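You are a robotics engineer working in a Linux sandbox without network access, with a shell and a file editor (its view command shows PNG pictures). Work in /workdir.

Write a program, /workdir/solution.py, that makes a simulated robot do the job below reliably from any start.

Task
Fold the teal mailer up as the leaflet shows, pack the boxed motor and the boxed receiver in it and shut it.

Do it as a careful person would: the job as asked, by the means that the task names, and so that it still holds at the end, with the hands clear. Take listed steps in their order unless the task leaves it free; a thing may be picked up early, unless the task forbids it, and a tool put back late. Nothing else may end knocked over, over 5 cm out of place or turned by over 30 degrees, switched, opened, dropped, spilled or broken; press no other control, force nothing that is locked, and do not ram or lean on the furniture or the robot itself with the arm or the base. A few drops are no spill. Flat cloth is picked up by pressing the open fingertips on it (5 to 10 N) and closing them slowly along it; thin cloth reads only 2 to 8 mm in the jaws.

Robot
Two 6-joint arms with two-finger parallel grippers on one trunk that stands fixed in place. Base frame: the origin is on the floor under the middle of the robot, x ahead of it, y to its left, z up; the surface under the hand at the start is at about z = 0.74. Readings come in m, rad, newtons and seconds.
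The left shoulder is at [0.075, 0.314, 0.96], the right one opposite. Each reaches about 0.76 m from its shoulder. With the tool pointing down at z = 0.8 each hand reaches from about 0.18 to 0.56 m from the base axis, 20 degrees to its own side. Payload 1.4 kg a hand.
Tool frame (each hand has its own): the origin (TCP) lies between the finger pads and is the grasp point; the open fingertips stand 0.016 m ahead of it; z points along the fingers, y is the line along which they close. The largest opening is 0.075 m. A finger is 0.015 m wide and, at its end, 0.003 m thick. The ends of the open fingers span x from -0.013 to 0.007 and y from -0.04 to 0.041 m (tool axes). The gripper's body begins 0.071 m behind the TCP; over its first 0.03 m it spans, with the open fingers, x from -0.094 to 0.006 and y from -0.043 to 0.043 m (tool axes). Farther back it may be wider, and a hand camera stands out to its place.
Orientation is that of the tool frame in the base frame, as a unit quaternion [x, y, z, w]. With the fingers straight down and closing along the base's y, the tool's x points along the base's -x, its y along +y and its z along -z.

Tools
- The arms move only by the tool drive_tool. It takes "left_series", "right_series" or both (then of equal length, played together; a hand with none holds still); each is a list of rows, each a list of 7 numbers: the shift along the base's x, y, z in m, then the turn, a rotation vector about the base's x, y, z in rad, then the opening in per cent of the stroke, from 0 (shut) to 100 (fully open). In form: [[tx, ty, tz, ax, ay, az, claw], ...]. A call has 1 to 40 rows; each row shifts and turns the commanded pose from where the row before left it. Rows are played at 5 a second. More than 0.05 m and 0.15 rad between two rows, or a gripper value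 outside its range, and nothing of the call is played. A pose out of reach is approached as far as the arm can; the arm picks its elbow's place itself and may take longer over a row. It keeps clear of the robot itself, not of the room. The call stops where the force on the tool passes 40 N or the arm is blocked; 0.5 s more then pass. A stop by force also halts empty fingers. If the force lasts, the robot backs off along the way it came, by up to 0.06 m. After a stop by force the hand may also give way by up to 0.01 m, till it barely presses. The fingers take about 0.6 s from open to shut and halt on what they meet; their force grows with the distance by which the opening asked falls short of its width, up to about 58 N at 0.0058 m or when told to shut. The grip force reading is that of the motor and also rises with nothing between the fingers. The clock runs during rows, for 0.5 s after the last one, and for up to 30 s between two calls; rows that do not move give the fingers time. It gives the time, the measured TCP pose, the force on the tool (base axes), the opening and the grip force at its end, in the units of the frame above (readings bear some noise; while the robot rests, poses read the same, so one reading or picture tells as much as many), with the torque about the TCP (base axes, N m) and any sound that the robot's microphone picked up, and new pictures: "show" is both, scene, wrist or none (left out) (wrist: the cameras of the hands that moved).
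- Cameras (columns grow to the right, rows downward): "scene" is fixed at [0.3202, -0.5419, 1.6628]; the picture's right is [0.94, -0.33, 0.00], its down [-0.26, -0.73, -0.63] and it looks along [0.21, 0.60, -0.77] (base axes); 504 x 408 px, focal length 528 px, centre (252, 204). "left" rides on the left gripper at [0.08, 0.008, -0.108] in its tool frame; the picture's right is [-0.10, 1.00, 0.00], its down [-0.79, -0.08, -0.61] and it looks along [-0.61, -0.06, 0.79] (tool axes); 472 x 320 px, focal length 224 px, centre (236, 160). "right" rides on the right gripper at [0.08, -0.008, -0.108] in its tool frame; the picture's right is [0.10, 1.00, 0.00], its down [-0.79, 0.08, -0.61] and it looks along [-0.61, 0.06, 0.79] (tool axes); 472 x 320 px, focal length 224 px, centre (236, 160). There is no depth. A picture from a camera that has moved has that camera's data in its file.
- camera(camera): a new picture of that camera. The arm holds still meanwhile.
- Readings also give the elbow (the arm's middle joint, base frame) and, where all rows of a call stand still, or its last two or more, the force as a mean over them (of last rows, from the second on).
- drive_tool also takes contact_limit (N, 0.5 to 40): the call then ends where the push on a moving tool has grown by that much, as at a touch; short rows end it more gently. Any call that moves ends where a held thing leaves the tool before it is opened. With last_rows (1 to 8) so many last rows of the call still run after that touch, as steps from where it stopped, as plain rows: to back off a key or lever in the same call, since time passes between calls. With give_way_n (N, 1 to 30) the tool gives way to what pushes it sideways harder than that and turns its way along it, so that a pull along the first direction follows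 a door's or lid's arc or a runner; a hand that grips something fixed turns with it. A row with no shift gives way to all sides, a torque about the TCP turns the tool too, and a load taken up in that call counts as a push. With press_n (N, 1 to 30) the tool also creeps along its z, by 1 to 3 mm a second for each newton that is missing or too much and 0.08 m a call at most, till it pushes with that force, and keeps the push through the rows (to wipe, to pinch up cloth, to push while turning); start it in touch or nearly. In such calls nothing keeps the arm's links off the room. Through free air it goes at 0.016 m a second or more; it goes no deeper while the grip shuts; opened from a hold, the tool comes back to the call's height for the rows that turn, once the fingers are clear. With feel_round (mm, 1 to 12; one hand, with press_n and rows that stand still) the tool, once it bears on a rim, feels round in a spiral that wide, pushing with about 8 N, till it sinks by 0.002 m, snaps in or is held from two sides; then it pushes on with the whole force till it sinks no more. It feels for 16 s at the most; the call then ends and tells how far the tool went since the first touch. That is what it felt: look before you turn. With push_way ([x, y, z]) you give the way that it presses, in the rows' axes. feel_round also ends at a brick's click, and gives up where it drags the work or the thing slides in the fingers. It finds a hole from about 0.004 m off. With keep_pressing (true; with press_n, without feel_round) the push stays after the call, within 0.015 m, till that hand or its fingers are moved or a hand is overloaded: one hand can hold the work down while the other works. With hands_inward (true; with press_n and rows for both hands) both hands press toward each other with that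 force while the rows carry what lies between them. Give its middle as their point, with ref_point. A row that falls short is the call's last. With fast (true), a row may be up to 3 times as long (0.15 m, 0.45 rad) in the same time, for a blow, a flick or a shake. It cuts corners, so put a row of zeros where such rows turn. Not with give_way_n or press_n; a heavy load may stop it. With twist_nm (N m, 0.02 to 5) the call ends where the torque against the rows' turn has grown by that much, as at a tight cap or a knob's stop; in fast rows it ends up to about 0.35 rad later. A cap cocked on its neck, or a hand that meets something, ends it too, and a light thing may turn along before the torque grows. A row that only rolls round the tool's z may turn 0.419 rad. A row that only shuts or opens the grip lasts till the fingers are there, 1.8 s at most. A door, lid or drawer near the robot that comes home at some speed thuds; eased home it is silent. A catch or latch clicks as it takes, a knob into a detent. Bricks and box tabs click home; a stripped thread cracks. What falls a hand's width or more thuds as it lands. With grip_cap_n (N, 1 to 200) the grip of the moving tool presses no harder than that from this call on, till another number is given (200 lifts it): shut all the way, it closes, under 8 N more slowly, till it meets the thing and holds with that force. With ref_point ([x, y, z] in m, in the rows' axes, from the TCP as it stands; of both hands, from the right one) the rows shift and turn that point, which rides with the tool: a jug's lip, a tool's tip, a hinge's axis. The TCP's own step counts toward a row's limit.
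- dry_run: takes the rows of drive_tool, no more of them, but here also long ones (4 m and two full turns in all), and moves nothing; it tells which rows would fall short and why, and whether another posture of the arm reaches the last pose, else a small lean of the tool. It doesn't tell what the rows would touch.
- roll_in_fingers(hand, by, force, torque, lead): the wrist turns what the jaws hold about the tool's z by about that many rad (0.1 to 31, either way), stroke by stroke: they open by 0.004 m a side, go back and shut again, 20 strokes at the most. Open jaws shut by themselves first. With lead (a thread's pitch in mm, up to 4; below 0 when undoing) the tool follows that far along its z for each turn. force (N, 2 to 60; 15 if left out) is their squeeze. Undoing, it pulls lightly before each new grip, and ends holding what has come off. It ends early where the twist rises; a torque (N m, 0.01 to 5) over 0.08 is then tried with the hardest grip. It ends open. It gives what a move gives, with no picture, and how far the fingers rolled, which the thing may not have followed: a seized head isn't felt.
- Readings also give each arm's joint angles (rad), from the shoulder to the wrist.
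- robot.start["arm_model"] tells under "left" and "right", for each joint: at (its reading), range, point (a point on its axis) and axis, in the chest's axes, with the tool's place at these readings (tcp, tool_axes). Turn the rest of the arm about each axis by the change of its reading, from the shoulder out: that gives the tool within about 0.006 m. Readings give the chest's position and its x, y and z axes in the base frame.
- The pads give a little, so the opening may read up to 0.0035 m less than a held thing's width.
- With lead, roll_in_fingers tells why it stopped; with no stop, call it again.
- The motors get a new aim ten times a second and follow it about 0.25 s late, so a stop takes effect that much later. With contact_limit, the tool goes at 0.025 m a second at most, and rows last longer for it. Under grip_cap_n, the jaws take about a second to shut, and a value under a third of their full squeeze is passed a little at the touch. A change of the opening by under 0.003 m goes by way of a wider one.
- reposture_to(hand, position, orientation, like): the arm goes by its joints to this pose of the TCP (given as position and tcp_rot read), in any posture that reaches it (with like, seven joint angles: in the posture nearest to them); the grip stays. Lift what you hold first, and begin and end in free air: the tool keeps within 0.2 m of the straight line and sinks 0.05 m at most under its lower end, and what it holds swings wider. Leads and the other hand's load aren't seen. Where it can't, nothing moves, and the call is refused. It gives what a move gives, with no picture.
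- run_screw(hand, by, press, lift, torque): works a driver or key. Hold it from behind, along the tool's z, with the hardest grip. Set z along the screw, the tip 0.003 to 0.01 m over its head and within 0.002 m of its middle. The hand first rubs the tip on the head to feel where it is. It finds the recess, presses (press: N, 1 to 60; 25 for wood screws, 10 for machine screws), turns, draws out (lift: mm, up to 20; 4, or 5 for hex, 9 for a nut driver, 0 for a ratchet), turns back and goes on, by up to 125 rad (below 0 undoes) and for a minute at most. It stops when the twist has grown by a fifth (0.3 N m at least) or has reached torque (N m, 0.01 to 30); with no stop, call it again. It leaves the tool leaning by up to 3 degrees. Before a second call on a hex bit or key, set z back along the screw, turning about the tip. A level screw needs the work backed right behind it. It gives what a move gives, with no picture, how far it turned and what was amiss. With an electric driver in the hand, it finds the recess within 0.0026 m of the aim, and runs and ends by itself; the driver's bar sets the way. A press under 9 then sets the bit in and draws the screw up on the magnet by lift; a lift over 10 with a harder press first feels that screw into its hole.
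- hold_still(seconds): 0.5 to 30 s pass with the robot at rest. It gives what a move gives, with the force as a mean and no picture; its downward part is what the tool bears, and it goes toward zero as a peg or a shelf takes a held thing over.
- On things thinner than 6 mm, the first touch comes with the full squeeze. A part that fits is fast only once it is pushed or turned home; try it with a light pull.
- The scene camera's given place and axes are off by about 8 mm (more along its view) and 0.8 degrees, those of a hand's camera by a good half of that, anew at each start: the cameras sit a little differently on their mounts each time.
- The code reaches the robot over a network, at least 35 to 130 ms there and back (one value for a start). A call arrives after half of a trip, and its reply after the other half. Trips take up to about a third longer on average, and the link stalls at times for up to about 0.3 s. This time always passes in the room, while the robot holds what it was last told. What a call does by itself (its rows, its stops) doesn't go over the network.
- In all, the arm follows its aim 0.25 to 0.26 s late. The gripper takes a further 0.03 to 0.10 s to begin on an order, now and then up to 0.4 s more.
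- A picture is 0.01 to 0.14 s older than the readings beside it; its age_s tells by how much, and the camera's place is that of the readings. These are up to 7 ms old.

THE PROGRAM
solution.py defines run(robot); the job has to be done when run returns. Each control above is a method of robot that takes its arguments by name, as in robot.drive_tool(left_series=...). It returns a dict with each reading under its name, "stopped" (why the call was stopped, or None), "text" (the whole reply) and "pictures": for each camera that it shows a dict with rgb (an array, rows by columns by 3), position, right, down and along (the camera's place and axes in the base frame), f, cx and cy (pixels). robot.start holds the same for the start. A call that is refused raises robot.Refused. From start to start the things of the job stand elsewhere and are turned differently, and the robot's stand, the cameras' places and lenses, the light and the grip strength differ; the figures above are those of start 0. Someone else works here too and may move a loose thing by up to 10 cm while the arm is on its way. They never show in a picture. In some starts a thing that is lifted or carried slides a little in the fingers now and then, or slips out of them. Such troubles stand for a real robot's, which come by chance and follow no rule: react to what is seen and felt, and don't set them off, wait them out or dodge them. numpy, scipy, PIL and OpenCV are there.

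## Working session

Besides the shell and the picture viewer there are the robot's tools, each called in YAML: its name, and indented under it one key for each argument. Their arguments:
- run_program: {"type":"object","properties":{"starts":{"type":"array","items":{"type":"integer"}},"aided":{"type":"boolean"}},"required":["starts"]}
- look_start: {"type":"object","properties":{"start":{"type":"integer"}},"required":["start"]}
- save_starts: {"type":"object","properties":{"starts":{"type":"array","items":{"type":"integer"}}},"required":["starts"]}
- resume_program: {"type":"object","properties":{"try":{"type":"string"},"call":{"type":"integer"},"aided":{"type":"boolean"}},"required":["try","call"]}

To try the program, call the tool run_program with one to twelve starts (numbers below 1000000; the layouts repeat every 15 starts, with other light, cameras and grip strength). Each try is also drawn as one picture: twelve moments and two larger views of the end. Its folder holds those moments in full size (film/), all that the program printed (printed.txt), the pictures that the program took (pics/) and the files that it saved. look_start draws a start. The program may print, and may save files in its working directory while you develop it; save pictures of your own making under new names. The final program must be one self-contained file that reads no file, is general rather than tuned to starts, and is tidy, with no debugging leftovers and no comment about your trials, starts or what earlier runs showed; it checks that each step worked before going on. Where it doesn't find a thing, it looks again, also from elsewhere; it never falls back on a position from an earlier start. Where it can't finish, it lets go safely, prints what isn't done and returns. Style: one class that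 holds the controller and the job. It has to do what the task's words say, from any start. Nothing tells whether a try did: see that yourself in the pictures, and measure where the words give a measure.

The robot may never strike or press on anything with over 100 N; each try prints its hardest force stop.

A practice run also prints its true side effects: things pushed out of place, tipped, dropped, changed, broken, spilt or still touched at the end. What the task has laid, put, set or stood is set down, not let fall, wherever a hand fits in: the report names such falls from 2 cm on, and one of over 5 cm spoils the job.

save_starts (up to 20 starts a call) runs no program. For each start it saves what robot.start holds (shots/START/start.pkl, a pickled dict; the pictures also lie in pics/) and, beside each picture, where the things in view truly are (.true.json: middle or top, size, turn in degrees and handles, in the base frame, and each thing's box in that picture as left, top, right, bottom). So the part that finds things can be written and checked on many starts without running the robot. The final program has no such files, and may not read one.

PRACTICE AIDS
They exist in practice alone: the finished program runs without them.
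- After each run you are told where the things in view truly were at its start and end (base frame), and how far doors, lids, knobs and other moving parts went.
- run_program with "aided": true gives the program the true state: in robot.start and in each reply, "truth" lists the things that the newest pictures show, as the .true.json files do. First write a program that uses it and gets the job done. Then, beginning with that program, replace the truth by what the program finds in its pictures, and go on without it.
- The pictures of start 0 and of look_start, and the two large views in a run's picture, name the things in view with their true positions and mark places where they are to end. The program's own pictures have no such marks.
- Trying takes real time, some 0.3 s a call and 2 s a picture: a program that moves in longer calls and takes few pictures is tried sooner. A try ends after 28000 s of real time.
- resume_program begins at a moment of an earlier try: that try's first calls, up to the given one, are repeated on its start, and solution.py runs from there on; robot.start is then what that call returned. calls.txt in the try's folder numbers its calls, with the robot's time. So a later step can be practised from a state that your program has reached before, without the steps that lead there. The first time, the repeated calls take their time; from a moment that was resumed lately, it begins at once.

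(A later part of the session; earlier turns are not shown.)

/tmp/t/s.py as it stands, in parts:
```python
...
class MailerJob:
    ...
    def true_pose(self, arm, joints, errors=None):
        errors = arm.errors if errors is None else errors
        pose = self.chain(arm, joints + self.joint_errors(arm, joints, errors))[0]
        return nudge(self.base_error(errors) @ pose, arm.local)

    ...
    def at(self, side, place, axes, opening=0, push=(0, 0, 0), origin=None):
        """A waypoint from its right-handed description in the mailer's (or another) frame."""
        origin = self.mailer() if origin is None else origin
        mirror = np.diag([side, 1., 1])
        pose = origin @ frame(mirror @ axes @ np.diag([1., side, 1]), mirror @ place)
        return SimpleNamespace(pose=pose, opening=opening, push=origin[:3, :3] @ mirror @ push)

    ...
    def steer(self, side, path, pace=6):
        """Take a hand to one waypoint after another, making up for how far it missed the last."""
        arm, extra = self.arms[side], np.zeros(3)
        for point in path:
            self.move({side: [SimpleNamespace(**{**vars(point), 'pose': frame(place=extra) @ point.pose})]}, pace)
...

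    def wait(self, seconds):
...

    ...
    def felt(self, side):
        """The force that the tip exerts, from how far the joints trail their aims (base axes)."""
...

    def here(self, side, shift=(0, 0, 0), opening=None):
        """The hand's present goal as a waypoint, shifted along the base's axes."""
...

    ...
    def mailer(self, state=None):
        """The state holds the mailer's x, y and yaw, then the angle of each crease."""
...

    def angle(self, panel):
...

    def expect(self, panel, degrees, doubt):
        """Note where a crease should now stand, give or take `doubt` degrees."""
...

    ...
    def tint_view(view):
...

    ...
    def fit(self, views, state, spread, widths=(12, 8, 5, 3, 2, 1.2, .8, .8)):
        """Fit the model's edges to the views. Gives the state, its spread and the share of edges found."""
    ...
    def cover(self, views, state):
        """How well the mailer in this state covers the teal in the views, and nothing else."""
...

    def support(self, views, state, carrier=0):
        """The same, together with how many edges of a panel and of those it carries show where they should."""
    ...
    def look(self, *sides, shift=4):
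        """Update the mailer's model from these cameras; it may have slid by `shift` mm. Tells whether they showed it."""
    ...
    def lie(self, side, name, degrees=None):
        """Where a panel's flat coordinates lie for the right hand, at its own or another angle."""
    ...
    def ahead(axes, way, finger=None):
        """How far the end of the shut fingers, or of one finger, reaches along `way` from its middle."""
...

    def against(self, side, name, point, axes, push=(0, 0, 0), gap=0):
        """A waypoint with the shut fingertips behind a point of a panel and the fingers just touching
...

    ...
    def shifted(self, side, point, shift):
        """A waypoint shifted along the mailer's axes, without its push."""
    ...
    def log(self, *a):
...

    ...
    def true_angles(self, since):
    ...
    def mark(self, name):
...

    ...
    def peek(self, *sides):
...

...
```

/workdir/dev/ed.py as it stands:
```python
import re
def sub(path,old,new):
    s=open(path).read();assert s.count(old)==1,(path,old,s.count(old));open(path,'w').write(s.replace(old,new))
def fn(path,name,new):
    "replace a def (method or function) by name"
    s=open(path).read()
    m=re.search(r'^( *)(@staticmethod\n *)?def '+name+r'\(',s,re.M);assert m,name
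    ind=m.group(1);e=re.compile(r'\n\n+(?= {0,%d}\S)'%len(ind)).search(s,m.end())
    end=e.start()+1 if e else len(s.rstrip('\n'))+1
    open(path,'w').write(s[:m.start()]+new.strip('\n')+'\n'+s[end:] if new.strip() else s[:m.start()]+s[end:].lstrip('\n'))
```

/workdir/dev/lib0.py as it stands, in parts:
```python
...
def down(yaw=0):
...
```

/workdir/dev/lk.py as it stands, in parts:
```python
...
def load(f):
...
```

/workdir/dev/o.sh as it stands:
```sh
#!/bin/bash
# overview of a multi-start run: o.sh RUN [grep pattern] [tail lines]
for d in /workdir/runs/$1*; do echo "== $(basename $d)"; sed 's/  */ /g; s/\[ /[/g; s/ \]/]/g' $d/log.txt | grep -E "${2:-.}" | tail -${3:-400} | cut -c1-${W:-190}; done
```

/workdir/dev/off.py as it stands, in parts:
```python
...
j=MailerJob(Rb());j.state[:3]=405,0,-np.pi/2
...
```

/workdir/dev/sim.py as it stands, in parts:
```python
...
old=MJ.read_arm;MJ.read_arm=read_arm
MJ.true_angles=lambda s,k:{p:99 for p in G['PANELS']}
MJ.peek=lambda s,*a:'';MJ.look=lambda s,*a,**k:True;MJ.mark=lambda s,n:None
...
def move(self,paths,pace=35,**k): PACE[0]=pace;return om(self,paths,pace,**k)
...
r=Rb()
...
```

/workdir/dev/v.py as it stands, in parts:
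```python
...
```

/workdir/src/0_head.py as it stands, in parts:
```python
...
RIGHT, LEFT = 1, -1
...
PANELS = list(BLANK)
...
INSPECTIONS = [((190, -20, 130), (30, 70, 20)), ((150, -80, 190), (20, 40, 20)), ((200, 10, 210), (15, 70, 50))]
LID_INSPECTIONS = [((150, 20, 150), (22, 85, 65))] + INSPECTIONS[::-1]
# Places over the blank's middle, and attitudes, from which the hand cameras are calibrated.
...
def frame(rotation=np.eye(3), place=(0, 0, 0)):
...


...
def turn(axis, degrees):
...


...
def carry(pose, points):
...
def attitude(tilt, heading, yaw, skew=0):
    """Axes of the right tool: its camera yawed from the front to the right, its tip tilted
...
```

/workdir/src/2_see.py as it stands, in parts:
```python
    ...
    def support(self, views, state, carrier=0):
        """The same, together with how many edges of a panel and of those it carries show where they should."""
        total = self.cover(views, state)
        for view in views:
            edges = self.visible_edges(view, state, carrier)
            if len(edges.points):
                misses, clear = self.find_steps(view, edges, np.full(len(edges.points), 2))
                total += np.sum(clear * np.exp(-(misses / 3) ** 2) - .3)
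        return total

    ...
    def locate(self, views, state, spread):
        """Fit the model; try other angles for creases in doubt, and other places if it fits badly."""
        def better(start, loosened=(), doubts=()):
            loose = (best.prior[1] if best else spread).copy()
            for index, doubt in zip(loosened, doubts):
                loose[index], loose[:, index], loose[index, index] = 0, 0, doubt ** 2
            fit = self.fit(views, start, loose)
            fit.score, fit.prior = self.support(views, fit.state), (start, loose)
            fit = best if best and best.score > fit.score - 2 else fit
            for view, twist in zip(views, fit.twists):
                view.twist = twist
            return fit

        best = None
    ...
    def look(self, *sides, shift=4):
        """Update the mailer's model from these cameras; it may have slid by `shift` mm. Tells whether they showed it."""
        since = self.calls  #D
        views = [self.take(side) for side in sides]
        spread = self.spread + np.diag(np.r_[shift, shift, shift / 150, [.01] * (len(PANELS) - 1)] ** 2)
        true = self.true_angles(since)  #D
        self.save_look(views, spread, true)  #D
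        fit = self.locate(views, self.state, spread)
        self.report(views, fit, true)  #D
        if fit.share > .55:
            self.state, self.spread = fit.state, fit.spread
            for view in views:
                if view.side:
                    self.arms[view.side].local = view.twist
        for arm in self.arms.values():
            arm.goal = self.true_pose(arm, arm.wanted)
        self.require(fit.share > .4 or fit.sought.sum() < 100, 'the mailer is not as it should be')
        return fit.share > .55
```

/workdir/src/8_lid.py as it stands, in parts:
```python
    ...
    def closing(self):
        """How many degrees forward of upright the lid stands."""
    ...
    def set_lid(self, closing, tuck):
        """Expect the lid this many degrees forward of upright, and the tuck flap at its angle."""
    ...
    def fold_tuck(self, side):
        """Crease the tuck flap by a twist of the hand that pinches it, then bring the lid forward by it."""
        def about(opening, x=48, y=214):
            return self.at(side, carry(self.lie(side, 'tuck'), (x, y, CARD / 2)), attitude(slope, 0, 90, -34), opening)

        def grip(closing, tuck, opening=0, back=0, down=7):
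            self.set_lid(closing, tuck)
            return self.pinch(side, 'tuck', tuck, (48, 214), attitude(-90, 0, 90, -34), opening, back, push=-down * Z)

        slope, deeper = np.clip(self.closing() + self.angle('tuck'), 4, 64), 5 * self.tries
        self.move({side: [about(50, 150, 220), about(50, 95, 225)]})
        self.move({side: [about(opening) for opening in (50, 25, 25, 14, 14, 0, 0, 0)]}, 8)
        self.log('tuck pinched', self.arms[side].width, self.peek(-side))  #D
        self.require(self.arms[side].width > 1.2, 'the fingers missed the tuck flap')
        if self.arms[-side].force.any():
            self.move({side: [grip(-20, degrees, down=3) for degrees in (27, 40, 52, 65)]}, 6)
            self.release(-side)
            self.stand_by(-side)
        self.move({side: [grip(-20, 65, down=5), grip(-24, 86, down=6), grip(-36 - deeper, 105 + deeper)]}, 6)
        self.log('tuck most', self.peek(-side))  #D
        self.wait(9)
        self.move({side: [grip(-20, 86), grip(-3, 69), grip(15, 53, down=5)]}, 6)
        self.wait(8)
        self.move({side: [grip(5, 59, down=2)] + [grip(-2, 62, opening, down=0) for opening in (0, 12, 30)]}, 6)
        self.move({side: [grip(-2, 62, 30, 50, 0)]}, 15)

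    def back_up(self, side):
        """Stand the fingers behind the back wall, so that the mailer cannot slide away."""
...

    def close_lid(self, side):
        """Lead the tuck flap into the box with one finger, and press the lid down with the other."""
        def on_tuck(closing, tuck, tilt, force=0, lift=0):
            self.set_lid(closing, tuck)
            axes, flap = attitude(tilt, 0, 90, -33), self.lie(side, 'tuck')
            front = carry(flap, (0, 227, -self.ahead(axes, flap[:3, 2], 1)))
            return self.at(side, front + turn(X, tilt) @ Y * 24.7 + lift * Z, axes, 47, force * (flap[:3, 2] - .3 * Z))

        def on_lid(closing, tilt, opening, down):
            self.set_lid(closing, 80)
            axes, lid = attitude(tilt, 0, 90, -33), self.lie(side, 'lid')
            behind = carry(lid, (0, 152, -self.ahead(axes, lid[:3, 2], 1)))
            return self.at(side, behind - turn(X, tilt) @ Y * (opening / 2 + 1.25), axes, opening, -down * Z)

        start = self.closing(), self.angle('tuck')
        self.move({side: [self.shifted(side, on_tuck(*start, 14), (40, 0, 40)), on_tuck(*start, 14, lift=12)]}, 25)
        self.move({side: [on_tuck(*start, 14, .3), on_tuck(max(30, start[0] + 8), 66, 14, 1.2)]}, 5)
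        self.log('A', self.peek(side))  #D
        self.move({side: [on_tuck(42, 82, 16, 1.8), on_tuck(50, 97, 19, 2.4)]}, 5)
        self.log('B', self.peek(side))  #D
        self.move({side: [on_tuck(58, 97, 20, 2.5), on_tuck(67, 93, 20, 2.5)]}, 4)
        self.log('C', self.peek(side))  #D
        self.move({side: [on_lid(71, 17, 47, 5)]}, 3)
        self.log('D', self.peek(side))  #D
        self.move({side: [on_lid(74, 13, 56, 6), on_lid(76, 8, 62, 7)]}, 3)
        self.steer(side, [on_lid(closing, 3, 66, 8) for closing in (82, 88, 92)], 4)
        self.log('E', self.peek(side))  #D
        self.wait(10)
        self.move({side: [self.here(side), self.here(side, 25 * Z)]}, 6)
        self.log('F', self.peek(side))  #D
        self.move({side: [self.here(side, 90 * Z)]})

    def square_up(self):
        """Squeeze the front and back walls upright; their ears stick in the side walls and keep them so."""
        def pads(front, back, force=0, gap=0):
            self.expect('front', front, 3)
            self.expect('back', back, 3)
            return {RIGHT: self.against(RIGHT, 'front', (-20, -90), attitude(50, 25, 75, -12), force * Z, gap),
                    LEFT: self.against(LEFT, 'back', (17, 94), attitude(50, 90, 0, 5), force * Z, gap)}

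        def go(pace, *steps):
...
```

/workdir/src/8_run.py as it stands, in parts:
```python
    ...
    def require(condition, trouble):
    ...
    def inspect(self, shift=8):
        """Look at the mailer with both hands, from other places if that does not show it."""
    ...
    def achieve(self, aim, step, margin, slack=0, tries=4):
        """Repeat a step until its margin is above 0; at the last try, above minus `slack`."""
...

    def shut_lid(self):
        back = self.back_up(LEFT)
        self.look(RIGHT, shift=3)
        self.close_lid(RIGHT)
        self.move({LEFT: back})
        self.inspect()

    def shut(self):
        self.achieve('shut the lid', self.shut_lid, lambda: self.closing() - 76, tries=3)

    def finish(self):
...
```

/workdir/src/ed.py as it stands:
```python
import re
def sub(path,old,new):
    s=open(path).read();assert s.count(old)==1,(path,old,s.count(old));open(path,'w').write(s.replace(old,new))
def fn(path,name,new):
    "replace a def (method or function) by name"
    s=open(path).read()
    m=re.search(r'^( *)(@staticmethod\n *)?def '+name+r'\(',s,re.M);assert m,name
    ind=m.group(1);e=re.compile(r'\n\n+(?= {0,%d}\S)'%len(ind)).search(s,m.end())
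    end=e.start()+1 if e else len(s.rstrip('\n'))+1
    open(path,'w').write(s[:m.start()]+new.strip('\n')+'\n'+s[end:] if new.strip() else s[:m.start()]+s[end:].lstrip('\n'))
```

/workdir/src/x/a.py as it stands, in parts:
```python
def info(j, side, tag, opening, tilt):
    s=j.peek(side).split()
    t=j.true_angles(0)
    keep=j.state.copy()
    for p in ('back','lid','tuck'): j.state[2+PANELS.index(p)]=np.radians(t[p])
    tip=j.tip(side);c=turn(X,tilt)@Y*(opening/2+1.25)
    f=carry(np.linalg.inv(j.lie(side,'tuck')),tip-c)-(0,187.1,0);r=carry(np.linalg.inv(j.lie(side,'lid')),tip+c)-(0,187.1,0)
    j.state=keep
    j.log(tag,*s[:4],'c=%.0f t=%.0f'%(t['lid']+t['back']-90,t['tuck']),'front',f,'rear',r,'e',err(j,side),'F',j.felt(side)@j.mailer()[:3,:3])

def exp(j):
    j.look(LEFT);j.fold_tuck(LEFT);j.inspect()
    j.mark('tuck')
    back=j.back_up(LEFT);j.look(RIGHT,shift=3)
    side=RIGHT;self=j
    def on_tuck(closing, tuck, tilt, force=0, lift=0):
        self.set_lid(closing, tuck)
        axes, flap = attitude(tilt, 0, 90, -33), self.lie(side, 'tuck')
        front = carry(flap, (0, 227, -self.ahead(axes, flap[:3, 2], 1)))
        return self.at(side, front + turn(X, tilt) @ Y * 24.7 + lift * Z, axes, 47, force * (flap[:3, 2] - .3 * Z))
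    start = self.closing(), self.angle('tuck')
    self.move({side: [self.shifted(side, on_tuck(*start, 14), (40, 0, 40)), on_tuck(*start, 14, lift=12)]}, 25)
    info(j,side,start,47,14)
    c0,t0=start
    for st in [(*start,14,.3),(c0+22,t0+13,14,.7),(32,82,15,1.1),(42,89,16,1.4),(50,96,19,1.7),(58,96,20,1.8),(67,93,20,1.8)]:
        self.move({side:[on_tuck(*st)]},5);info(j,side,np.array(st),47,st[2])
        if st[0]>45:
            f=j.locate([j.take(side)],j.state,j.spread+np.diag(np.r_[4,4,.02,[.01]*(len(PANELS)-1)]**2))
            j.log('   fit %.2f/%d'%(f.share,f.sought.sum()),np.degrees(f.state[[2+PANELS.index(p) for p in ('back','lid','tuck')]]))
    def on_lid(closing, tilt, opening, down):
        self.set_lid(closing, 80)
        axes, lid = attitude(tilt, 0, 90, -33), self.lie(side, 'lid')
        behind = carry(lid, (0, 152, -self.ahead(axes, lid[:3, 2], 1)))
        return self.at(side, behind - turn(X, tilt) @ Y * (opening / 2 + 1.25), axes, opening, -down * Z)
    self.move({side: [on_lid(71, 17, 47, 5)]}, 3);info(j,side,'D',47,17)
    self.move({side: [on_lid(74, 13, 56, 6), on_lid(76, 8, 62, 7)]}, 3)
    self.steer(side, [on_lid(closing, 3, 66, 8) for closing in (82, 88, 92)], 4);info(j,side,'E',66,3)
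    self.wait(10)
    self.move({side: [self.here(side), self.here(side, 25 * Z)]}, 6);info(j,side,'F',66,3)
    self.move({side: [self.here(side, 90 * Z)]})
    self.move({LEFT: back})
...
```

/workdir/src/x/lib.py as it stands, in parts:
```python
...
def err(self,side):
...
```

```bash
cd /workdir; W=170 dev/o.sh 101
```

```text
== 101_start11
371 LOOK [-1] 0.83/131 [407.1 -3.7] -89.5 d [0.6 0.4] front=79(79) back=80(78) lid=-17 Rfe=90~3(89) Rbe=89(89) Rw=91(90) Ro=91(89) Rt=85~5(85) Ri=95~5(94) Lfe=89 Lbe=89(8
374 tuck pinched 6.40 [0.407, -0.016, 0.741] -92.0 front=79.2 back=78.3 lid=-19.9 tuck=24.8 Rfe=89.2 Rbe=89.2 Rw=90.3 Ro=89.3 Rt=85.0 Ri=94.3 Lw=91.4 Li=94.4
381 tuck most [0.408, -0.016, 0.747] -91.0 back=78.2 lid=-12.6 tuck=100.9 Rfe=89.2 Rw=90.2 Rt=84.9 Lfe=89.2 Lbe=89.2 Lw=91.4 Lo=89.4 Lt=84.8 Li=94.4
389 LOOK [1, -1] 0.77/240 [402.5 -0.4] -88.8 d [-4.6 3.3] front=79 back=79 lid=6 tuck=62~8(60) Rfe=90~3 Rbe=89(89) Rw=91(90) Ro=90(89) Rt=84~5(85) Ri=95~5(94) Lfe=89(89) 
389 MARK tuck t=798
392 LOOK [1] 0.89/120 [398.6 0.3] -87.3 d [-3.8 0.7] front=79 back=79(79) lid=7(7) tuck=62~8(60) Rfe=90~3 Rbe=89~3(89) Rw=91(90) Ro=91 Rt=84~5(85) Ri=95~5(94) Lfe=89~3 Lb
394 (np.float64(-4.303951962678767), np.float64(62.0)) [0.397, -0.016, 0.741] -89.0 c=-5 t=60 front [0.8 46.8 -9.5] rear [0.8 48.9 -10.5] e [0.8 -0.2 -1.5] F [0.2 -0.6 1.
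396 [-4.3 62. 14. 0.3] [0.397, -0.016, 0.741] -89.0 c=-4 t=61 front [0.7 39.6 -1.5] rear [0.7 37.2 -12.5] e [0.7 -0.7 -1.1] F [0.2 -0.7 0.8]
398 [17.7 75. 14. 0.7] [0.397, -0.016, 0.742] -89.0 c=10 t=80 front [-1.1 42.1 -4.] rear [-1.1 15.6 -7.4] e [-1.1 8.8 4.5] F [0. -1.5 -0.4]
400 [32. 82. 15. 1.1] [0.397, -0.016, 0.741] -89.0 c=3 t=82 front [-2.2 60.9 17.6] rear [-2.2 3.7 15.7] e [-2.2 17.8 14.9] F [-1. -1. -3.3]
402 [42. 89. 16. 1.4] [0.397, -0.015, 0.744] -89.0 c=2 t=101 front [-2.9 56.8 5.6] rear [-2.9 -3.5 8.3] e [-2.9 33.2 27.] F [-2.2 -1.4 -5.3]
404 [50. 96. 19. 1.7] [0.398, -0.015, 0.745] -89.0 c=2 t=120 front [-3.4 54.2 -3.7] rear [-3.4 -8.4 3.6] e [-3.4 40.1 36.3] F [-3.1 -0.7 -7.1]
405 fit 0.64/73 [78.7 8.8 99.4]
407 [58. 96. 20. 1.8] [0.398, -0.015, 0.745] -89.0 c=-0 t=137 front [-8.5 58.8 -14.9] rear [-8.5 -14.5 7.2] e [-8.5 42.9 42.7] F [-3.4 0.3 -8.6]
408 fit 0.58/84 [78.8 9.6 98.1]
410 [67. 93. 20. 1.8] [0.403, -0.018, 0.742] -85.0 c=-6 t=139 front [2.8 131.6 -0.5] rear [2.8 -75.7 45.5] e [2.8 7.8 0.1] F [0.3 -0.9 1.2]
411 fit 0.63/35 [78.7 29.7 93.]
413 D [0.398, -0.021, 0.741] -85.0 c=-6 t=139 front [10.5 148.2 -6.2] rear [10.5 -86.8 59.7] e [10.5 -11.6 -16.] F [0.3 -0.6 -0.7]
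418 E [0.371, -0.03, 0.741] -89.0 c=-8 t=139 front [12.3 173.5 -10.3] rear [12.3 -108.8 57.9] e [21.8 -18.6 -27.6] F [-0.1 -0.2 0.2]
421 F [0.394, -0.02, 0.742] -88.0 c=-10 t=50 front [-6.2 38.9 132.3] rear [-6.2 -59.5 48.8] e [3.3 -1.4 -3.8] F [-0. -0.3 1.6]
426 LOOK [1, -1] 0.77/239 [394.8 -6.9] -84.7 d [-3.8 -7.2] front=79 back=79 lid=3 tuck=50~8(59) Rfe=90~3(89) Rbe=89~3(89) Rw=91(90) Ro=90(89) Rt=84~5(85) Ri=95~5(94) Lfe=
426 MARK shut t=865
430 squeezed [0.394, -0.021, 0.741] -83.0 front=91.3 back=91.3 lid=5.6 tuck=59.3 Rfe=89.3 Rw=90.0 Rt=84.8 Ri=94.5 Lfe=89.3 Lbe=89.4 Lw=91.1 Lo=89.5 Lt=84.7 Li=94.6
436 LOOK [1, -1] 0.81/152 [394.6 -7.9] -80.8 d [-0.2 -1.] front=90~3 back=89(91) lid=92~6(6) tuck=85~8(59) Rfe=90~3 Rbe=89~3 Rw=91(90) Ro=91(90) Rt=84~5(85) Ri=95~5(94) L
436 MARK square t=900
440 [0.395, -0.021, 0.741] -83.0 back=91.3 lid=5.6 tuck=59.4 Rw=90.0 Ro=89.5 Rt=84.7 Ri=94.5 Lfe=89.4 Lw=91.1 Lo=89.5 Lt=84.6 Li=94.6
```

```bash
cd /workdir/src
python3 - <<'E'
from ed import *
sub('8_lid.py',"grip(-24, 86, down=6), grip(-36 - deeper, 105 + deeper)]","grip(-22, 86, down=6), grip(-28 - deeper, 96 + deeper)]")
sub('8_lid.py',"[grip(-20, 86), grip(-3, 69), grip(15, 53, down=5)]","[grip(-15, 78), grip(3, 62), grip(20, 48, down=5)]")
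sub('8_lid.py',"[grip(5, 59, down=2)] + [grip(-2, 62, opening, down=0)","[grip(10, 53, down=2)] + [grip(3, 56, opening, down=0)")
sub('8_lid.py',"grip(-2, 62, 30, 50, 0)","grip(3, 56, 30, 50, 0)")
open('x/a.py','w').write('''
def info(j, side, tag, opening, tilt):
    s=j.peek(side).split()
    t=j.true_angles(0)
    keep=j.state.copy()
    for p in ('back','lid','tuck'): j.state[2+PANELS.index(p)]=np.radians(t[p])
    tip=j.tip(side);c=turn(X,tilt)@Y*(opening/2+1.25)
    f=carry(np.linalg.inv(j.lie(side,'tuck')),tip-c)-(0,187.1,0);r=carry(np.linalg.inv(j.lie(side,'lid')),tip+c)-(0,187.1,0)
    j.state=keep
    j.log(tag,*s[:4],'c=%.0f t=%.0f'%(t['lid']+t['back']-90,t['tuck']),'w%.0f'%opening,'front',f[1:],'rear',r[1:],'e',err(j,side),'F',j.felt(side)@j.mailer()[:3,:3])

def close(j):
    back=j.back_up(LEFT);j.look(RIGHT,shift=3)
    side=RIGHT;self=j
    def corner(closing, tuck, tilt, reach, gap, force, forward=0, lift=0):
        self.set_lid(closing, tuck)
        axes, flap, lid = attitude(tilt, 0, 90, -33), self.lie(side, 'tuck'), self.lie(side, 'lid')
        across, normal = turn(X, tilt) @ Y, lid[:3, 2]
        front = carry(flap, (0, 187.1 + reach, -self.ahead(axes, flap[:3, 2], 1)))
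        span = ((lid[:3, 3] - front) @ normal - self.ahead(axes, normal, 1) - gap) / (across @ normal)
        p=self.at(side, front + across * span / 2 + lift * Z, axes, span - 2.5, forward * normal - force * lid[:3, 1])
        p.tag=np.array((closing,tuck,tilt));return p
    c0,t0 = self.closing(), self.angle('tuck')
    self.move({side: [self.shifted(side, corner(c0,t0,0,36,18,0), (40, 0, 40)), corner(c0,t0,0,36,18,0,lift=12)]}, 25)
    arm, extra = self.arms[side], np.zeros(3)
    self.move({side:[corner(c0,t0,0,36,18,.3)]},5)
    for p in [corner(c0+12,78,-4,36,14,1.2,.4),corner(c0+15,97,-4,37,8,2.2,.5),corner(c0+18,97,-3,38,0,2.4,.8),corner(34,97,8,39,0,2.4,.8),corner(45,97,16,40,0,2.4,.3),corner(55,97,21,40,1,2.4),corner(63,96,24,40,1,2.4),corner(70,93,24,40,0,2.4,.5)]:
        self.move({side: [SimpleNamespace(**{**vars(p), 'pose': frame(place=extra) @ p.pose})]}, 5)
        extra = np.clip(extra + .7 * (p.pose - self.true_pose(arm, arm.joints))[:3, 3], -10, 10)
        info(j,side,p.tag,p.opening,p.tag[2])
    def on_lid(closing, tilt, opening, down):
        self.set_lid(closing, 80)
        axes, lid = attitude(tilt, 0, 90, -33), self.lie(side, 'lid')
        behind = carry(lid, (0, 148, -self.ahead(axes, lid[:3, 2], 1)))
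        return self.at(side, behind - turn(X, tilt) @ Y * (opening / 2 + 1.25), axes, opening, -down * Z)
    self.move({side: [on_lid(73, 19, 64, 5)]}, 3);info(j,side,'D',64,19)
    self.move({side: [on_lid(75, 13, 68, 6), on_lid(77, 8, 70, 7)]}, 3);info(j,side,'D2',70,8)
    self.steer(side, [on_lid(closing, 3, 72, 8) for closing in (82, 88, 92)], 4);info(j,side,'E',72,3)
    self.wait(10)
    self.move({side: [self.here(side), self.here(side, 25 * Z)]}, 6);info(j,side,'F',72,3)
    self.move({side: [self.here(side, 90 * Z)]})
    self.move({LEFT: back})

def exp(j):
    j.look(LEFT);j.fold_tuck(LEFT);j.inspect()
    j.mark('tuck')
    close(j)
    j.set_lid(50,50);j.inspect();j.mark('shut')
    j.square_up();j.mark('square')
    j.wait(30);j.log(j.peek(RIGHT,LEFT,0))
''')
E
./mk.py a.py 094 wings; cd ../dev; sed -i "s/^MJ.true_angles=lambda s,k:{p:99 for p in G\['PANELS'\]}/MJ.true_angles=lambda s,k:{p:s.angle(p) for p in G['PANELS'][1:]}/" sim.py; python3 sim.py
```

```text
resume runs/094_start11 370
375 ['exp:2147', 'fold_tuck:1646', 'release:1586'] r:front4@2/6s33
376 ['exp:2147', 'fold_tuck:1646', 'release:1587'] AIMGAP 17@4/7
380 ['run:2159', 'exp:2147', 'fold_tuck:1651'] lJ3 0.04
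382 ['run:2159', 'exp:2147', 'fold_tuck:1653'] lJ3 0.09
383 ['run:2159', 'exp:2147', 'fold_tuck:1654'] lJ3 0.08
 line 2149, in exp
    close(j)
    ~~~~~^^^
  File "/workdir/solution.py", line 2132, in close
    info(j,side,p.tag,p.opening,p.tag[2])
    ~~~~^^^^^^^^^^^^^^^^^^^^^^^^^^^^^^^^^
  File "/workdir/solution.py", line 2112, in info
    j.log(tag,*s[:4],'c=%.0f t=%.0f'%(t['lid']+t['back']-90,t['tuck']),'w%.0f'%opening,'front',f[1:],'rear',r[1:],'e',err(j,side),'F',j.felt(side)@j.mailer()[:3,:3])
    ~~~~~^^^^^^^^^^^^^^^^^^^^^^^^^^^^^^^^^^^^^^^^^^^^^^^^^^^^^^^^^^^^^^^^^^^^^^^^^^^^^^^^^^^^^^^^^^^^^^^^^^^^^^^^^^^^^^^^^^^^^^^^^^^^^^^^^^^^^^^^^^^^^^^^^^^^^^^^^^^^
  File "/workdir/dev/sim.py", line 65, in <lambda>
    MJ.log=lambda s,*a:print(*a) if a and a[0] in ('UNREACH','TROUBLE','FAILED','say') else None
                                          ^^^^^^^^^^^^^^^^^^^^^^^^^^^^^^^^^^^^^^^^^^^^
ValueError: The truth value of an array with more than one element is ambiguous. Use a.any() or a.all()
```

```bash
cd /workdir/dev; sed -i "s/if a and a\[0\] in ('UNREACH'/if a and str(a[0]) in ('UNREACH'/" sim.py; python3 sim.py | tail -n +6
```

```text
403 ['run:2159', 'exp:2149', 'close:2142'] AIMGAP 15@2/8
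407 ['exp:2151', 'square_up:1710', 'go:1705'] rBODY 171 J3 2.59
408 ['exp:2151', 'square_up:1711', 'go:1705'] AIMGAP 17@8/9 rBODY 174 J3 2.49
410 ['exp:2151', 'square_up:1714', 'go:1705'] rBODY 172 J3 2.51
411 ['exp:2151', 'square_up:1715', 'go:1705'] r:tuck1@0/4s21 rBODY 178 J3 2.59
ok t=89
```

resume_program:
  try: "runs/094_start11"
  call: 370
  aided: true

```text
start 11: the program ran to its end; ended at 931 s after 70 calls; force stops 0; side effects: none; picture: runs/102_start11/film.png
truly, at the start (base frame, m): teal mailer middle [0.485, -0.05, 0.741], turned -88.0 degrees; boxed motor middle [0.521, 0.229, 0.75], turned -107.0 degrees; teal mailer inside top [0.489, -0.05, 0.743], turned -88.0 degrees; boxed receiver middle [0.601, -0.247, 0.748], turned -136.0 degrees; stubby aerial middle [0.418, 0.51, 0.761], turned -90.0 degrees; pink drone battery middle [0.42, 0.42, 0.753], turned -93.0 degrees; red thumb nut middle [0.416, -0.503, 0.747], turned -90.0 degrees; red thumb nut middle [0.416, -0.555, 0.747], turned -90.0 degrees; purple thumb nut middle [0.418, 0.563, 0.748], turned -90.0 degrees; guard post middle [0.49, -0.515, 0.784], turned -90.0 degrees; guard post middle [0.49, -0.56, 0.784], turned -90.0 degrees; brass spacer block middle [0.416, -0.635, 0.746], turned -87.0 degrees; guard post middle [0.49, -0.605, 0.784], turned -90.0 degrees; yellow push-on propeller middle [0.548, 0.408, 0.748], turned -39.0 degrees; red push-on propeller middle [0.548, 0.533, 0.748], turned -70.0 degrees; top plate middle [0.418, 0.725, 0.746], turned -88.0 degrees
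truly, at the end (base frame, m): teal mailer middle [0.348, 0.002, 0.741], turned -92.0 degrees; boxed motor middle [0.352, 0.042, 0.753], turned 179.0 degrees; boxed receiver middle [0.348, -0.037, 0.751], turned -92.0 degrees; teal mailer left lid wing middle [0.356, 0.074, 0.826], turned to 91.2 degrees (shut 90.0, open 0.0); teal mailer left wall top middle [0.351, 0.082, 0.799], turned to 84.7 degrees (shut 90.0, open 0.0); teal mailer right lid wing middle [0.352, -0.07, 0.826], turned to 90.0 degrees (shut 90.0, open 0.0); teal mailer right wall top middle [0.346, -0.078, 0.799], turned to 84.8 degrees (shut 90.0, open 0.0); teal mailer left outer wall middle [0.351, 0.086, 0.77], turned to 89.5 degrees (shut 90.0, open 0.0); teal mailer left inner wall middle [0.35, 0.079, 0.771], turned to 94.6 degrees (shut 90.0, open 0.0); teal mailer tuck flap middle [0.326, 0.003, 0.876], turned to 57.5 degrees (shut 90.0, open 0.0); teal mailer lid middle [0.371, 0.002, 0.836], turned to 27.2 degrees (shut 90.0, open 0.0); teal mailer left front ear middle [0.326, 0.083, 0.768], turned to 89.4 degrees (shut 90.0, open 0.0); teal mailer right outer wall middle [0.346, -0.081, 0.77], turned to 89.5 degrees (shut 90.0, open 0.0); teal mailer right inner wall middle [0.346, -0.074, 0.771], turned to 94.5 degrees (shut 90.0, open 0.0); teal mailer right front ear middle [0.321, -0.077, 0.768], turned to 89.4 degrees (shut 90.0, open 0.0); teal mailer back wall middle [0.392, 0.001, 0.77], turned to 91.1 degrees (shut 90.0, open 0.0)
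truly, parts that move: teal mailer right front ear turns from 90 (shut) to 0 (open) degrees: 89.2 at the start, 89.2 to 89.4 on the way, 89.4 at the end; teal mailer front wall turns from 90 (shut) to 0 (open) degrees: 79.3 at the start, 79.1 to 91.3 on the way, 91.3 at the end; teal mailer right inner wall turns from 90 (shut) to 0 (open) degrees: 94.2 at the start, 94.2 to 94.5 on the way, 94.5 at the end; teal mailer right wall top turns from 90 (shut) to 0 (open) degrees: 85 at the start, 84.8 to 85 on the way, 84.8 at the end; teal mailer right outer wall turns from 90 (shut) to 0 (open) degrees: 89.4 at the start, 89.3 to 89.5 on the way, 89.5 at the end; teal mailer right back ear turns from 90 (shut) to 0 (open) degrees: 89.2 at the start, 89.2 to 89.2 on the way, 89.2 at the end; teal mailer left lid wing turns from 90 (shut) to 0 (open) degrees: 91.4 at the start, 91.2 to 91.4 on the way, 91.2 at the end; teal mailer back wall turns from 90 (shut) to 0 (open) degrees: 78.5 at the start, 78.3 to 91.3 on the way, 91.1 at the end
```

```bash
cd /workdir; W=170 dev/o.sh 102
```

```text
== 102_start11
371 LOOK [-1] 0.83/131 [407.1 -3.6] -89.5 d [0.6 0.4] front=79(79) back=80(78) lid=-17 Rfe=90~3(89) Rbe=89(89) Rw=91(90) Ro=91(89) Rt=85~5(85) Ri=95~5(94) Lfe=89 Lbe=89(8
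374 tuck pinched 2.30 [0.408, -0.016, 0.741] -92.0 front=79.1 back=78.4 lid=-20.5 tuck=34.1 Rfe=89.2 Rbe=89.2 Rw=90.3 Ro=89.4 Rt=85.0 Ri=94.2 Lw=91.4 Li=94.3
381 tuck most [0.408, -0.016, 0.743] -92.0 back=78.3 lid=-12.4 tuck=94.9 Rfe=89.2 Rw=90.2 Rt=84.9 Lfe=89.2 Lbe=89.2 Lw=91.4 Lo=89.4 Lt=84.8 Li=94.4
389 LOOK [1, -1] 0.78/239 [397.5 -0.8] -88.6 d [-9.5 2.8] front=79 back=79 lid=8 tuck=56~8(56) Rfe=90~3 Rbe=89(89) Rw=91(90) Ro=91(89) Rt=84~5(85) Ri=95~5(94) Lfe=89(89) 
389 MARK tuck t=793
392 LOOK [1] 0.91/130 [393. -0.] -87.0 d [-4.5 0.8] front=79 back=79(79) lid=8(6) tuck=56~8(56) Rfe=90~3 Rbe=89~3(89) Rw=91(90) Ro=91 Rt=84~5(85) Ri=95~5(94) Lfe=89~3 Lbe
396 [8.9 78. -4.] [0.391, -0.016, 0.741] -89.0 c=9 t=74 w50 front [33.1 -2.6] rear [1.3 -19.4] e [-0.4 3.8 1.4] F [0.3 -1. -0.3]
398 [11.9 97. -4.] [0.391, -0.016, 0.741] -89.0 c=15 t=91 w48 front [32. -3.3] rear [-12. -14.6] e [-0.5 3. 3.2] F [0.1 -0.6 -2.1]
400 [14.9 97. -3.] [0.391, -0.016, 0.741] -89.0 c=20 t=94 w42 front [33.3 -3.2] rear [-14.9 -5.5] e [-0.6 0.3 0.5] F [0.1 -0.2 -2.]
402 [34 97 8] [0.391, -0.016, 0.741] -89.0 c=37 t=94 w46 front [36.5 -3.7] rear [-21.2 -3.8] e [0.6 -1.1 -0.3] F [-0.1 0.7 -2.4]
404 [45 97 16] [0.393, -0.016, 0.741] -89.0 c=44 t=96 w48 front [40. -1.7] rear [-25.3 -3.2] e [1.9 1. 0.7] F [-0.5 1.4 -2.2]
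406 [55 97 21] [0.396, -0.015, 0.741] -88.0 c=49 t=100 w53 front [42.7 0.5] rear [-32.2 -4.8] e [1.1 6. 4.5] F [-1. 1.8 -2.7]
408 [63 96 24] [0.391, -0.014, 0.741] -89.0 c=32 t=58 w56 front [32.5 59.8] rear [-40. 1.8] e [-3. 21.2 14.8] F [0.2 -1.6 -0.9]
410 [70 93 24] [0.391, -0.014, 0.741] -89.0 c=34 t=58 w62 front [34.4 66.8] rear [-48.1 1.9] e [-6.9 26.1 22.1] F [-0.1 -1.5 -2.9]
412 D [0.369, -0.015, 0.741] -91.0 c=34 t=60 w64 front [54.7 69.1] rear [-47.6 18.6] e [1.5 7.5 3.9] F [-0.2 -1.5 -4.5]
414 D2 [0.366, -0.016, 0.742] -90.0 c=30 t=60 w70 front [62.8 70.5] rear [-56. 23.] e [3.5 10.7 -0.3] F [-0.1 -2.4 -3.8]
418 E [0.366, -0.015, 0.749] -91.0 c=40 t=60 w72 front [55.9 54.2] rear [-62.5 16.6] e [4. 30.1 11.3] F [-1.7 -3.9 -6.6]
421 F [0.346, -0.014, 0.742] -93.0 c=21 t=59 w72 front [82.3 80.9] rear [-47.9 42.2] e [2.5 5.2 -1.2] F [-0. -1.3 2.2]
426 LOOK [1, -1] 0.83/380 [347.1 -2.8] -90.9 d [-45.9 -2.8] front=79 back=79 lid=30(29) tuck=59(58) Rfe=89~3 Rbe=89~3(89) Rw=91(90) Ro=90(89) Rt=84~5(85) Ri=95~5(94) Lfe=
426 MARK shut t=852
430 squeezed [0.347, 0.001, 0.743] -94.0 front=91.3 back=79.2 lid=29.0 Rfe=89.3 Rw=90.1 Ro=89.5 Rt=84.8 Ri=94.5 Lfe=89.3 Lbe=89.4 Lw=91.2 Lo=89.5 Lt=84.7 Li=94.6
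436 LOOK [1, -1] 0.67/167 [347.7 11.7] -89.0 d [0.6 14.5] front=90~3 back=90(91) lid=92~6(27) tuck=85~8(58) Rfe=89~3 Rbe=89~3 Rw=91(90) Ro=91(90) Rt=84~5(85) Ri=95~5(94) 
436 MARK square t=892
440 [0.348, 0.002, 0.741] -92.0 back=91.1 lid=27.2 tuck=57.5 Rfe=89.4 Rw=90.0 Ro=89.5 Rt=84.8 Ri=94.5 Lfe=89.4 Lw=91.2 Lo=89.5 Lt=84.7 Li=94.6
```

```bash
cd /workdir; python3 dev/v.py 102 1.0 3 v389 v392 v426 v436
```

```text
(no output)
```

View /workdir/pics/a.png

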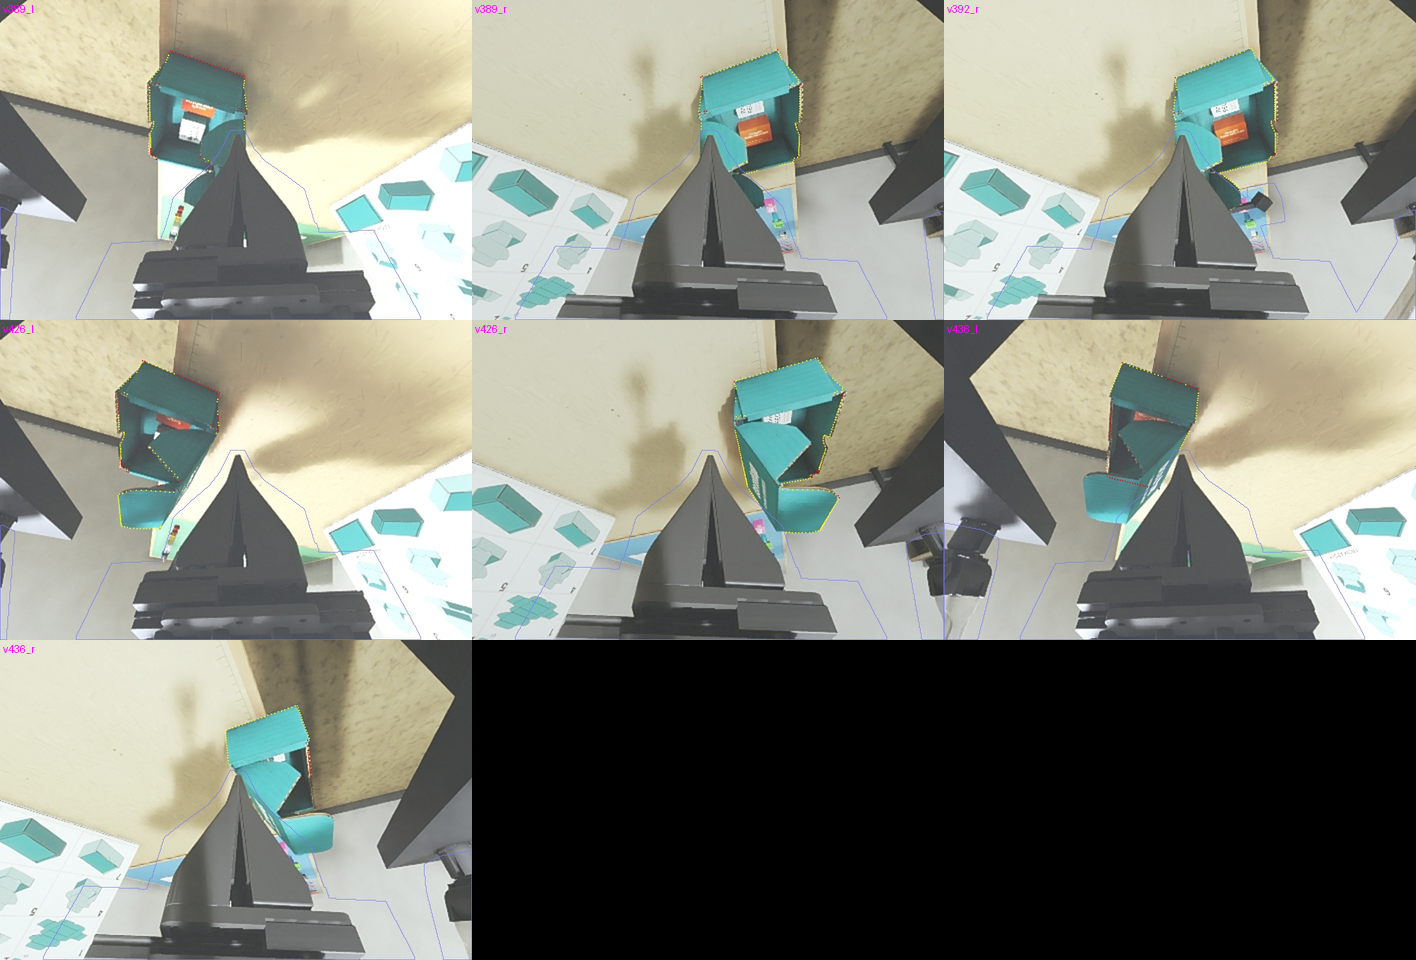

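```bash
cd /workdir/dev; cat lk.py; python3 - <<'E'
from off import *
from types import SimpleNamespace as N
vs,state,spread,true=pickle.load(open('/workdir/runs/102_start11/look_436.pkl','rb'))
views=[N(**v) for v in vs]
for v in views: v.rgb=v.rgb.astype(np.float32);j.tint_view(v)
j.state=state
f=j.fit(views,state,spread)
k=PANELS.index('lid')
print(np.degrees(np.sqrt(np.diag(spread))[3:8]))
for t in (85,58):
  for a in (20,26,32,50,70,92):
    s=f.state.copy();s[2+k]=np.radians(a);s[3+k]=np.radians(t)
    print(t,a,'cover %.0f carrier %.0f all %.0f'%(j.cover(views,s),j.support(views,s,k),j.support(views,s)))
print(np.degrees(f.state[2:8]),f.state[:2],f.share)
E
```

```text
#!/usr/bin/env python3
"""evaluate truth-free look on saved looks: lk.py [glob]"""
import sys,os,glob,pickle,time,numpy as np,runpy
from types import SimpleNamespace
os.environ['OUT']='/tmp/lk_sol.py';os.system('/workdir/src/mk.py >/dev/null')
G=runpy.run_path('/tmp/lk_sol.py');MJ=G['MailerJob'];P=G['PANELS']
j=MJ.__new__(MJ);j.build_blank();MJ.log=lambda s,*a:None
def load(f):
    vs,state,spread,true=pickle.load(open(f,'rb'));views=[]
    for v in vs:
        v=SimpleNamespace(**v);v.rgb=v.rgb.astype(np.float32)
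        if hasattr(MJ,'tint_view'): MJ.tint_view(v)
        else:
            red,green,blue=np.moveaxis(v.rgb,2,0)
            v.teal=(np.clip(((green-red)/(green+red+10)-.06)/.14,0,1)*np.clip((.14-np.abs((blue-green)/(blue+green+10)+.01))/.04,0,1));v.tint=green-red
        views.append(v)
    return views,state,spread,true
if __name__=='__main__':
  for f in sorted(sum((glob.glob(f'/workdir/runs/{g}.pkl') for g in sys.argv[1:]),[])):
    views,state,spread,true=load(f);t=time.time()
    fit=j.locate(views,state,spread) if hasattr(j,'locate') else j.fit(views,state,spread)
    t=time.time()-t;a=np.degrees(fit.state[2:]);p=np.degrees(state[2:]);sd=np.degrees(np.sqrt(np.diag(fit.spread)[2:]))
    bad=[f'{j.short(k)} {p[P.index(k)]:.0f}>{a[P.index(k)]:.0f}~{sd[P.index(k)]:.0f}({v:.0f}){fit.found[P.index(k)]:.0f}/{fit.sought[P.index(k)]:.0f}' for k,v in true.items() if abs(a[P.index(k)]-v)>4]
    if bad or fit.share<.7 or os.environ.get('A'): print(f[14:17],f[-7:-4],len(views),'%.2f/%d'%(fit.share,fit.sought.sum()),(fit.state[:2]-state[:2]).round(),'%.1fs'%t,*bad)
[3.05 3.05 6.03 8.02 2.68]
85 20 cover 106 carrier 101 all 142
85 26 cover 105 carrier 91 all 133
85 32 cover 102 carrier 86 all 130
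85 50 cover 86 carrier 55 all 104
85 70 cover 77 carrier 50 all 106
85 92 cover 85 carrier 89 all 145
58 20 cover 104 carrier 90 all 133
58 26 cover 118 carrier 138 all 184
58 32 cover 117 carrier 158 all 199
58 50 cover 83 carrier 57 all 104
58 70 cover 56 carrier 22 all 74
58 92 cover 70 carrier 51 all 105
[-89.04  90.06  90.05  92.24  85.    89.48] [347.75  11.67] 0.6706586826347305
```

```bash
cd /workdir/src; python3 - <<'E'
from ed import *
sub('0_head.py',"((150, 20, 150), (22, 85, 65))","((150, 65, 150), (22, 85, 70))")
sub('2_see.py',"""        fit = self.locate(views, self.state, spread)
""","""        fit = self.locate(views, self.state, spread)
        if self.closing() > 60:
            ajar = self.state.copy()
            ajar[[2 + PANELS.index('lid'), 2 + PANELS.index('tuck')]] = np.radians((40, 55))
            fit = max(fit, self.locate(views, ajar, spread), key=lambda each: each.score)
""")
sub('2_see.py',"""            for view in views:
                if view.side:
                    self.arms[view.side].local = view.twist
""","""            for view, twist in zip(views, fit.twists):
                if view.side:
                    self.arms[view.side].local = twist
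""")
sub('2_see.py',"self.require(fit.share > .4 or","self.require(fit.share > .25 or")
fn('1_arm.py','steer','''
    def steer(self, paths, pace, limit):
        """Take hands to one waypoint after another, making up for how far they missed the last."""
        extra = {side: np.zeros(3) for side in paths}
        for points in zip(*paths.values()):
            self.move({side: [SimpleNamespace(**{**vars(point), 'pose': frame(place=extra[side]) @ point.pose})]
                       for side, point in zip(paths, points)}, pace)
            for side, point in zip(paths, points):
                arm = self.arms[side]
                miss = (point.pose - self.true_pose(arm, arm.joints))[:3, 3]
                self.log('  steer', side, miss @ self.mailer()[:3, :3], extra[side] @ self.mailer()[:3, :3], self.peek(side) if self.angle('tuck') > 20 else '')  #D
                self.require(np.linalg.norm(miss) < limit, 'a hand is held up')
                extra[side] = np.clip(extra[side] + .7 * miss, -10, 10)
''')
fn('8_lid.py','back_up','')
fn('8_lid.py','close_lid','''
    def close_lid(self, side):
        """Take the lid and its tuck flap between two fingertips, lead the flap into the box and press the lid
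        down. The other hand stands behind the back wall, so that the mailer cannot slide away."""
        def backstop(gap, force=0):
            return self.against(-side, 'back', (0, 86), attitude(54, 90, 0), force * Z, gap)

        def corner(closing, tuck, tilt, gap, force, forward=0, lift=0):
            self.set_lid(closing, tuck)
            axes, flap, lid = attitude(tilt, 0, 90, -33), self.lie(side, 'tuck'), self.lie(side, 'lid')
            across, normal = turn(X, tilt) @ Y, lid[:3, 2]
            front = carry(flap, (0, 222 - closing / 25, -self.ahead(axes, flap[:3, 2], 1)))
            span = ((lid[:3, 3] - front) @ normal - self.ahead(axes, normal, 1) - gap) / (across @ normal)
            return self.at(side, front + across * span / 2 + lift * Z, axes, span - 2.5, forward * normal - force * lid[:3, 1])

        def on_lid(closing, tilt, opening, down):
            self.set_lid(closing, 80)
            axes, lid = attitude(tilt, 0, 90, -33), self.lie(side, 'lid')
            behind = carry(lid, (0, 154, -self.ahead(axes, lid[:3, 2], 1)))
            return self.at(side, behind - turn(X, tilt) @ Y * (opening / 2 + 1.25), axes, opening, -down * Z)

        way_in = [self.shifted(-side, backstop(0), shift) for shift in ((130, 10, 70), (70, 35, 45), (0, 22, 0))]
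        self.move({-side: way_in})
        self.move({-side: [backstop(2)]}, 4)
        self.look(side, shift=3)
        start, tuck = self.closing(), self.angle('tuck')
        early = np.clip(start + 15, 12, 48)
        tilt = np.interp(early, (15, 34, 48), (-4, 8, 18))
        above = corner(start, tuck, tilt, 20, 0, lift=12)
        self.move({side: [self.shifted(side, above, (40, 0, 30)), above]}, 25)
        self.move({side: [corner(start, tuck, tilt, 20, .3)]}, 5)
        self.steer({side: [corner(early - 3, 78, tilt, 15, 1.3, .4), corner(early, 97, tilt, 8, 2.4, .5),
                           corner(early + 3, 97, tilt, 0, 2.7, .8), corner(max(early + 3, 36), 97, max(tilt, 10), 0, 2.7, .8)]}, 5, 14)
        self.steer({side: [corner(closing, 97, tilt, 0, 2.7, .6) for closing, tilt in ((max(early + 3, 46), 17), (56, 21), (64, 24))]
                    + [corner(72, 93, 24, 0, 2.7, 1)], -side: [backstop(0, 1.3)] * 4}, 5, 14)
        self.steer({side: [on_lid(75, 17, 58, 5), on_lid(78, 9, 66, 7)] + [on_lid(closing, 3, 68, 8) for closing in (83, 88, 92)]}, 4, 18)
        self.wait(10)
        self.move({side: [self.here(side), self.here(side, 25 * Z)], -side: way_in[-1:]}, 6)
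        self.log('let go', self.peek(side))  #D
        self.move({side: [self.here(side, 90 * Z)]})
        self.move({-side: way_in[1::-1]})
        self.inspect()
''')
fn('8_run.py','shut_lid','')
sub('8_run.py',"self.achieve('shut the lid', self.shut_lid,","self.achieve('shut the lid', partial(self.close_lid, RIGHT),")
open('x/a.py','w').write('''
def exp(j):
    j.look(LEFT);j.fold_tuck(LEFT);j.inspect()
    j.mark('tuck')
    j.shut();j.mark('shut')
    j.finish();j.mark('square')
    j.wait(30);j.log(j.peek(RIGHT,LEFT,0))
''')
E
./mk.py a.py 094 wings; cd ../dev; python3 sim.py | tail -n +6
```

```text
resume runs/094_start11 370
407 ['achieve:1781', 'square_up:1721', 'go:1716'] rBODY 171 J3 2.59
408 ['achieve:1781', 'square_up:1722', 'go:1716'] AIMGAP 17@8/9 rBODY 174 J3 2.49
410 ['achieve:1781', 'square_up:1725', 'go:1716'] rBODY 172 J3 2.51
411 ['achieve:1781', 'square_up:1726', 'go:1716'] rBODY 178 J3 2.59
ok t=88
```

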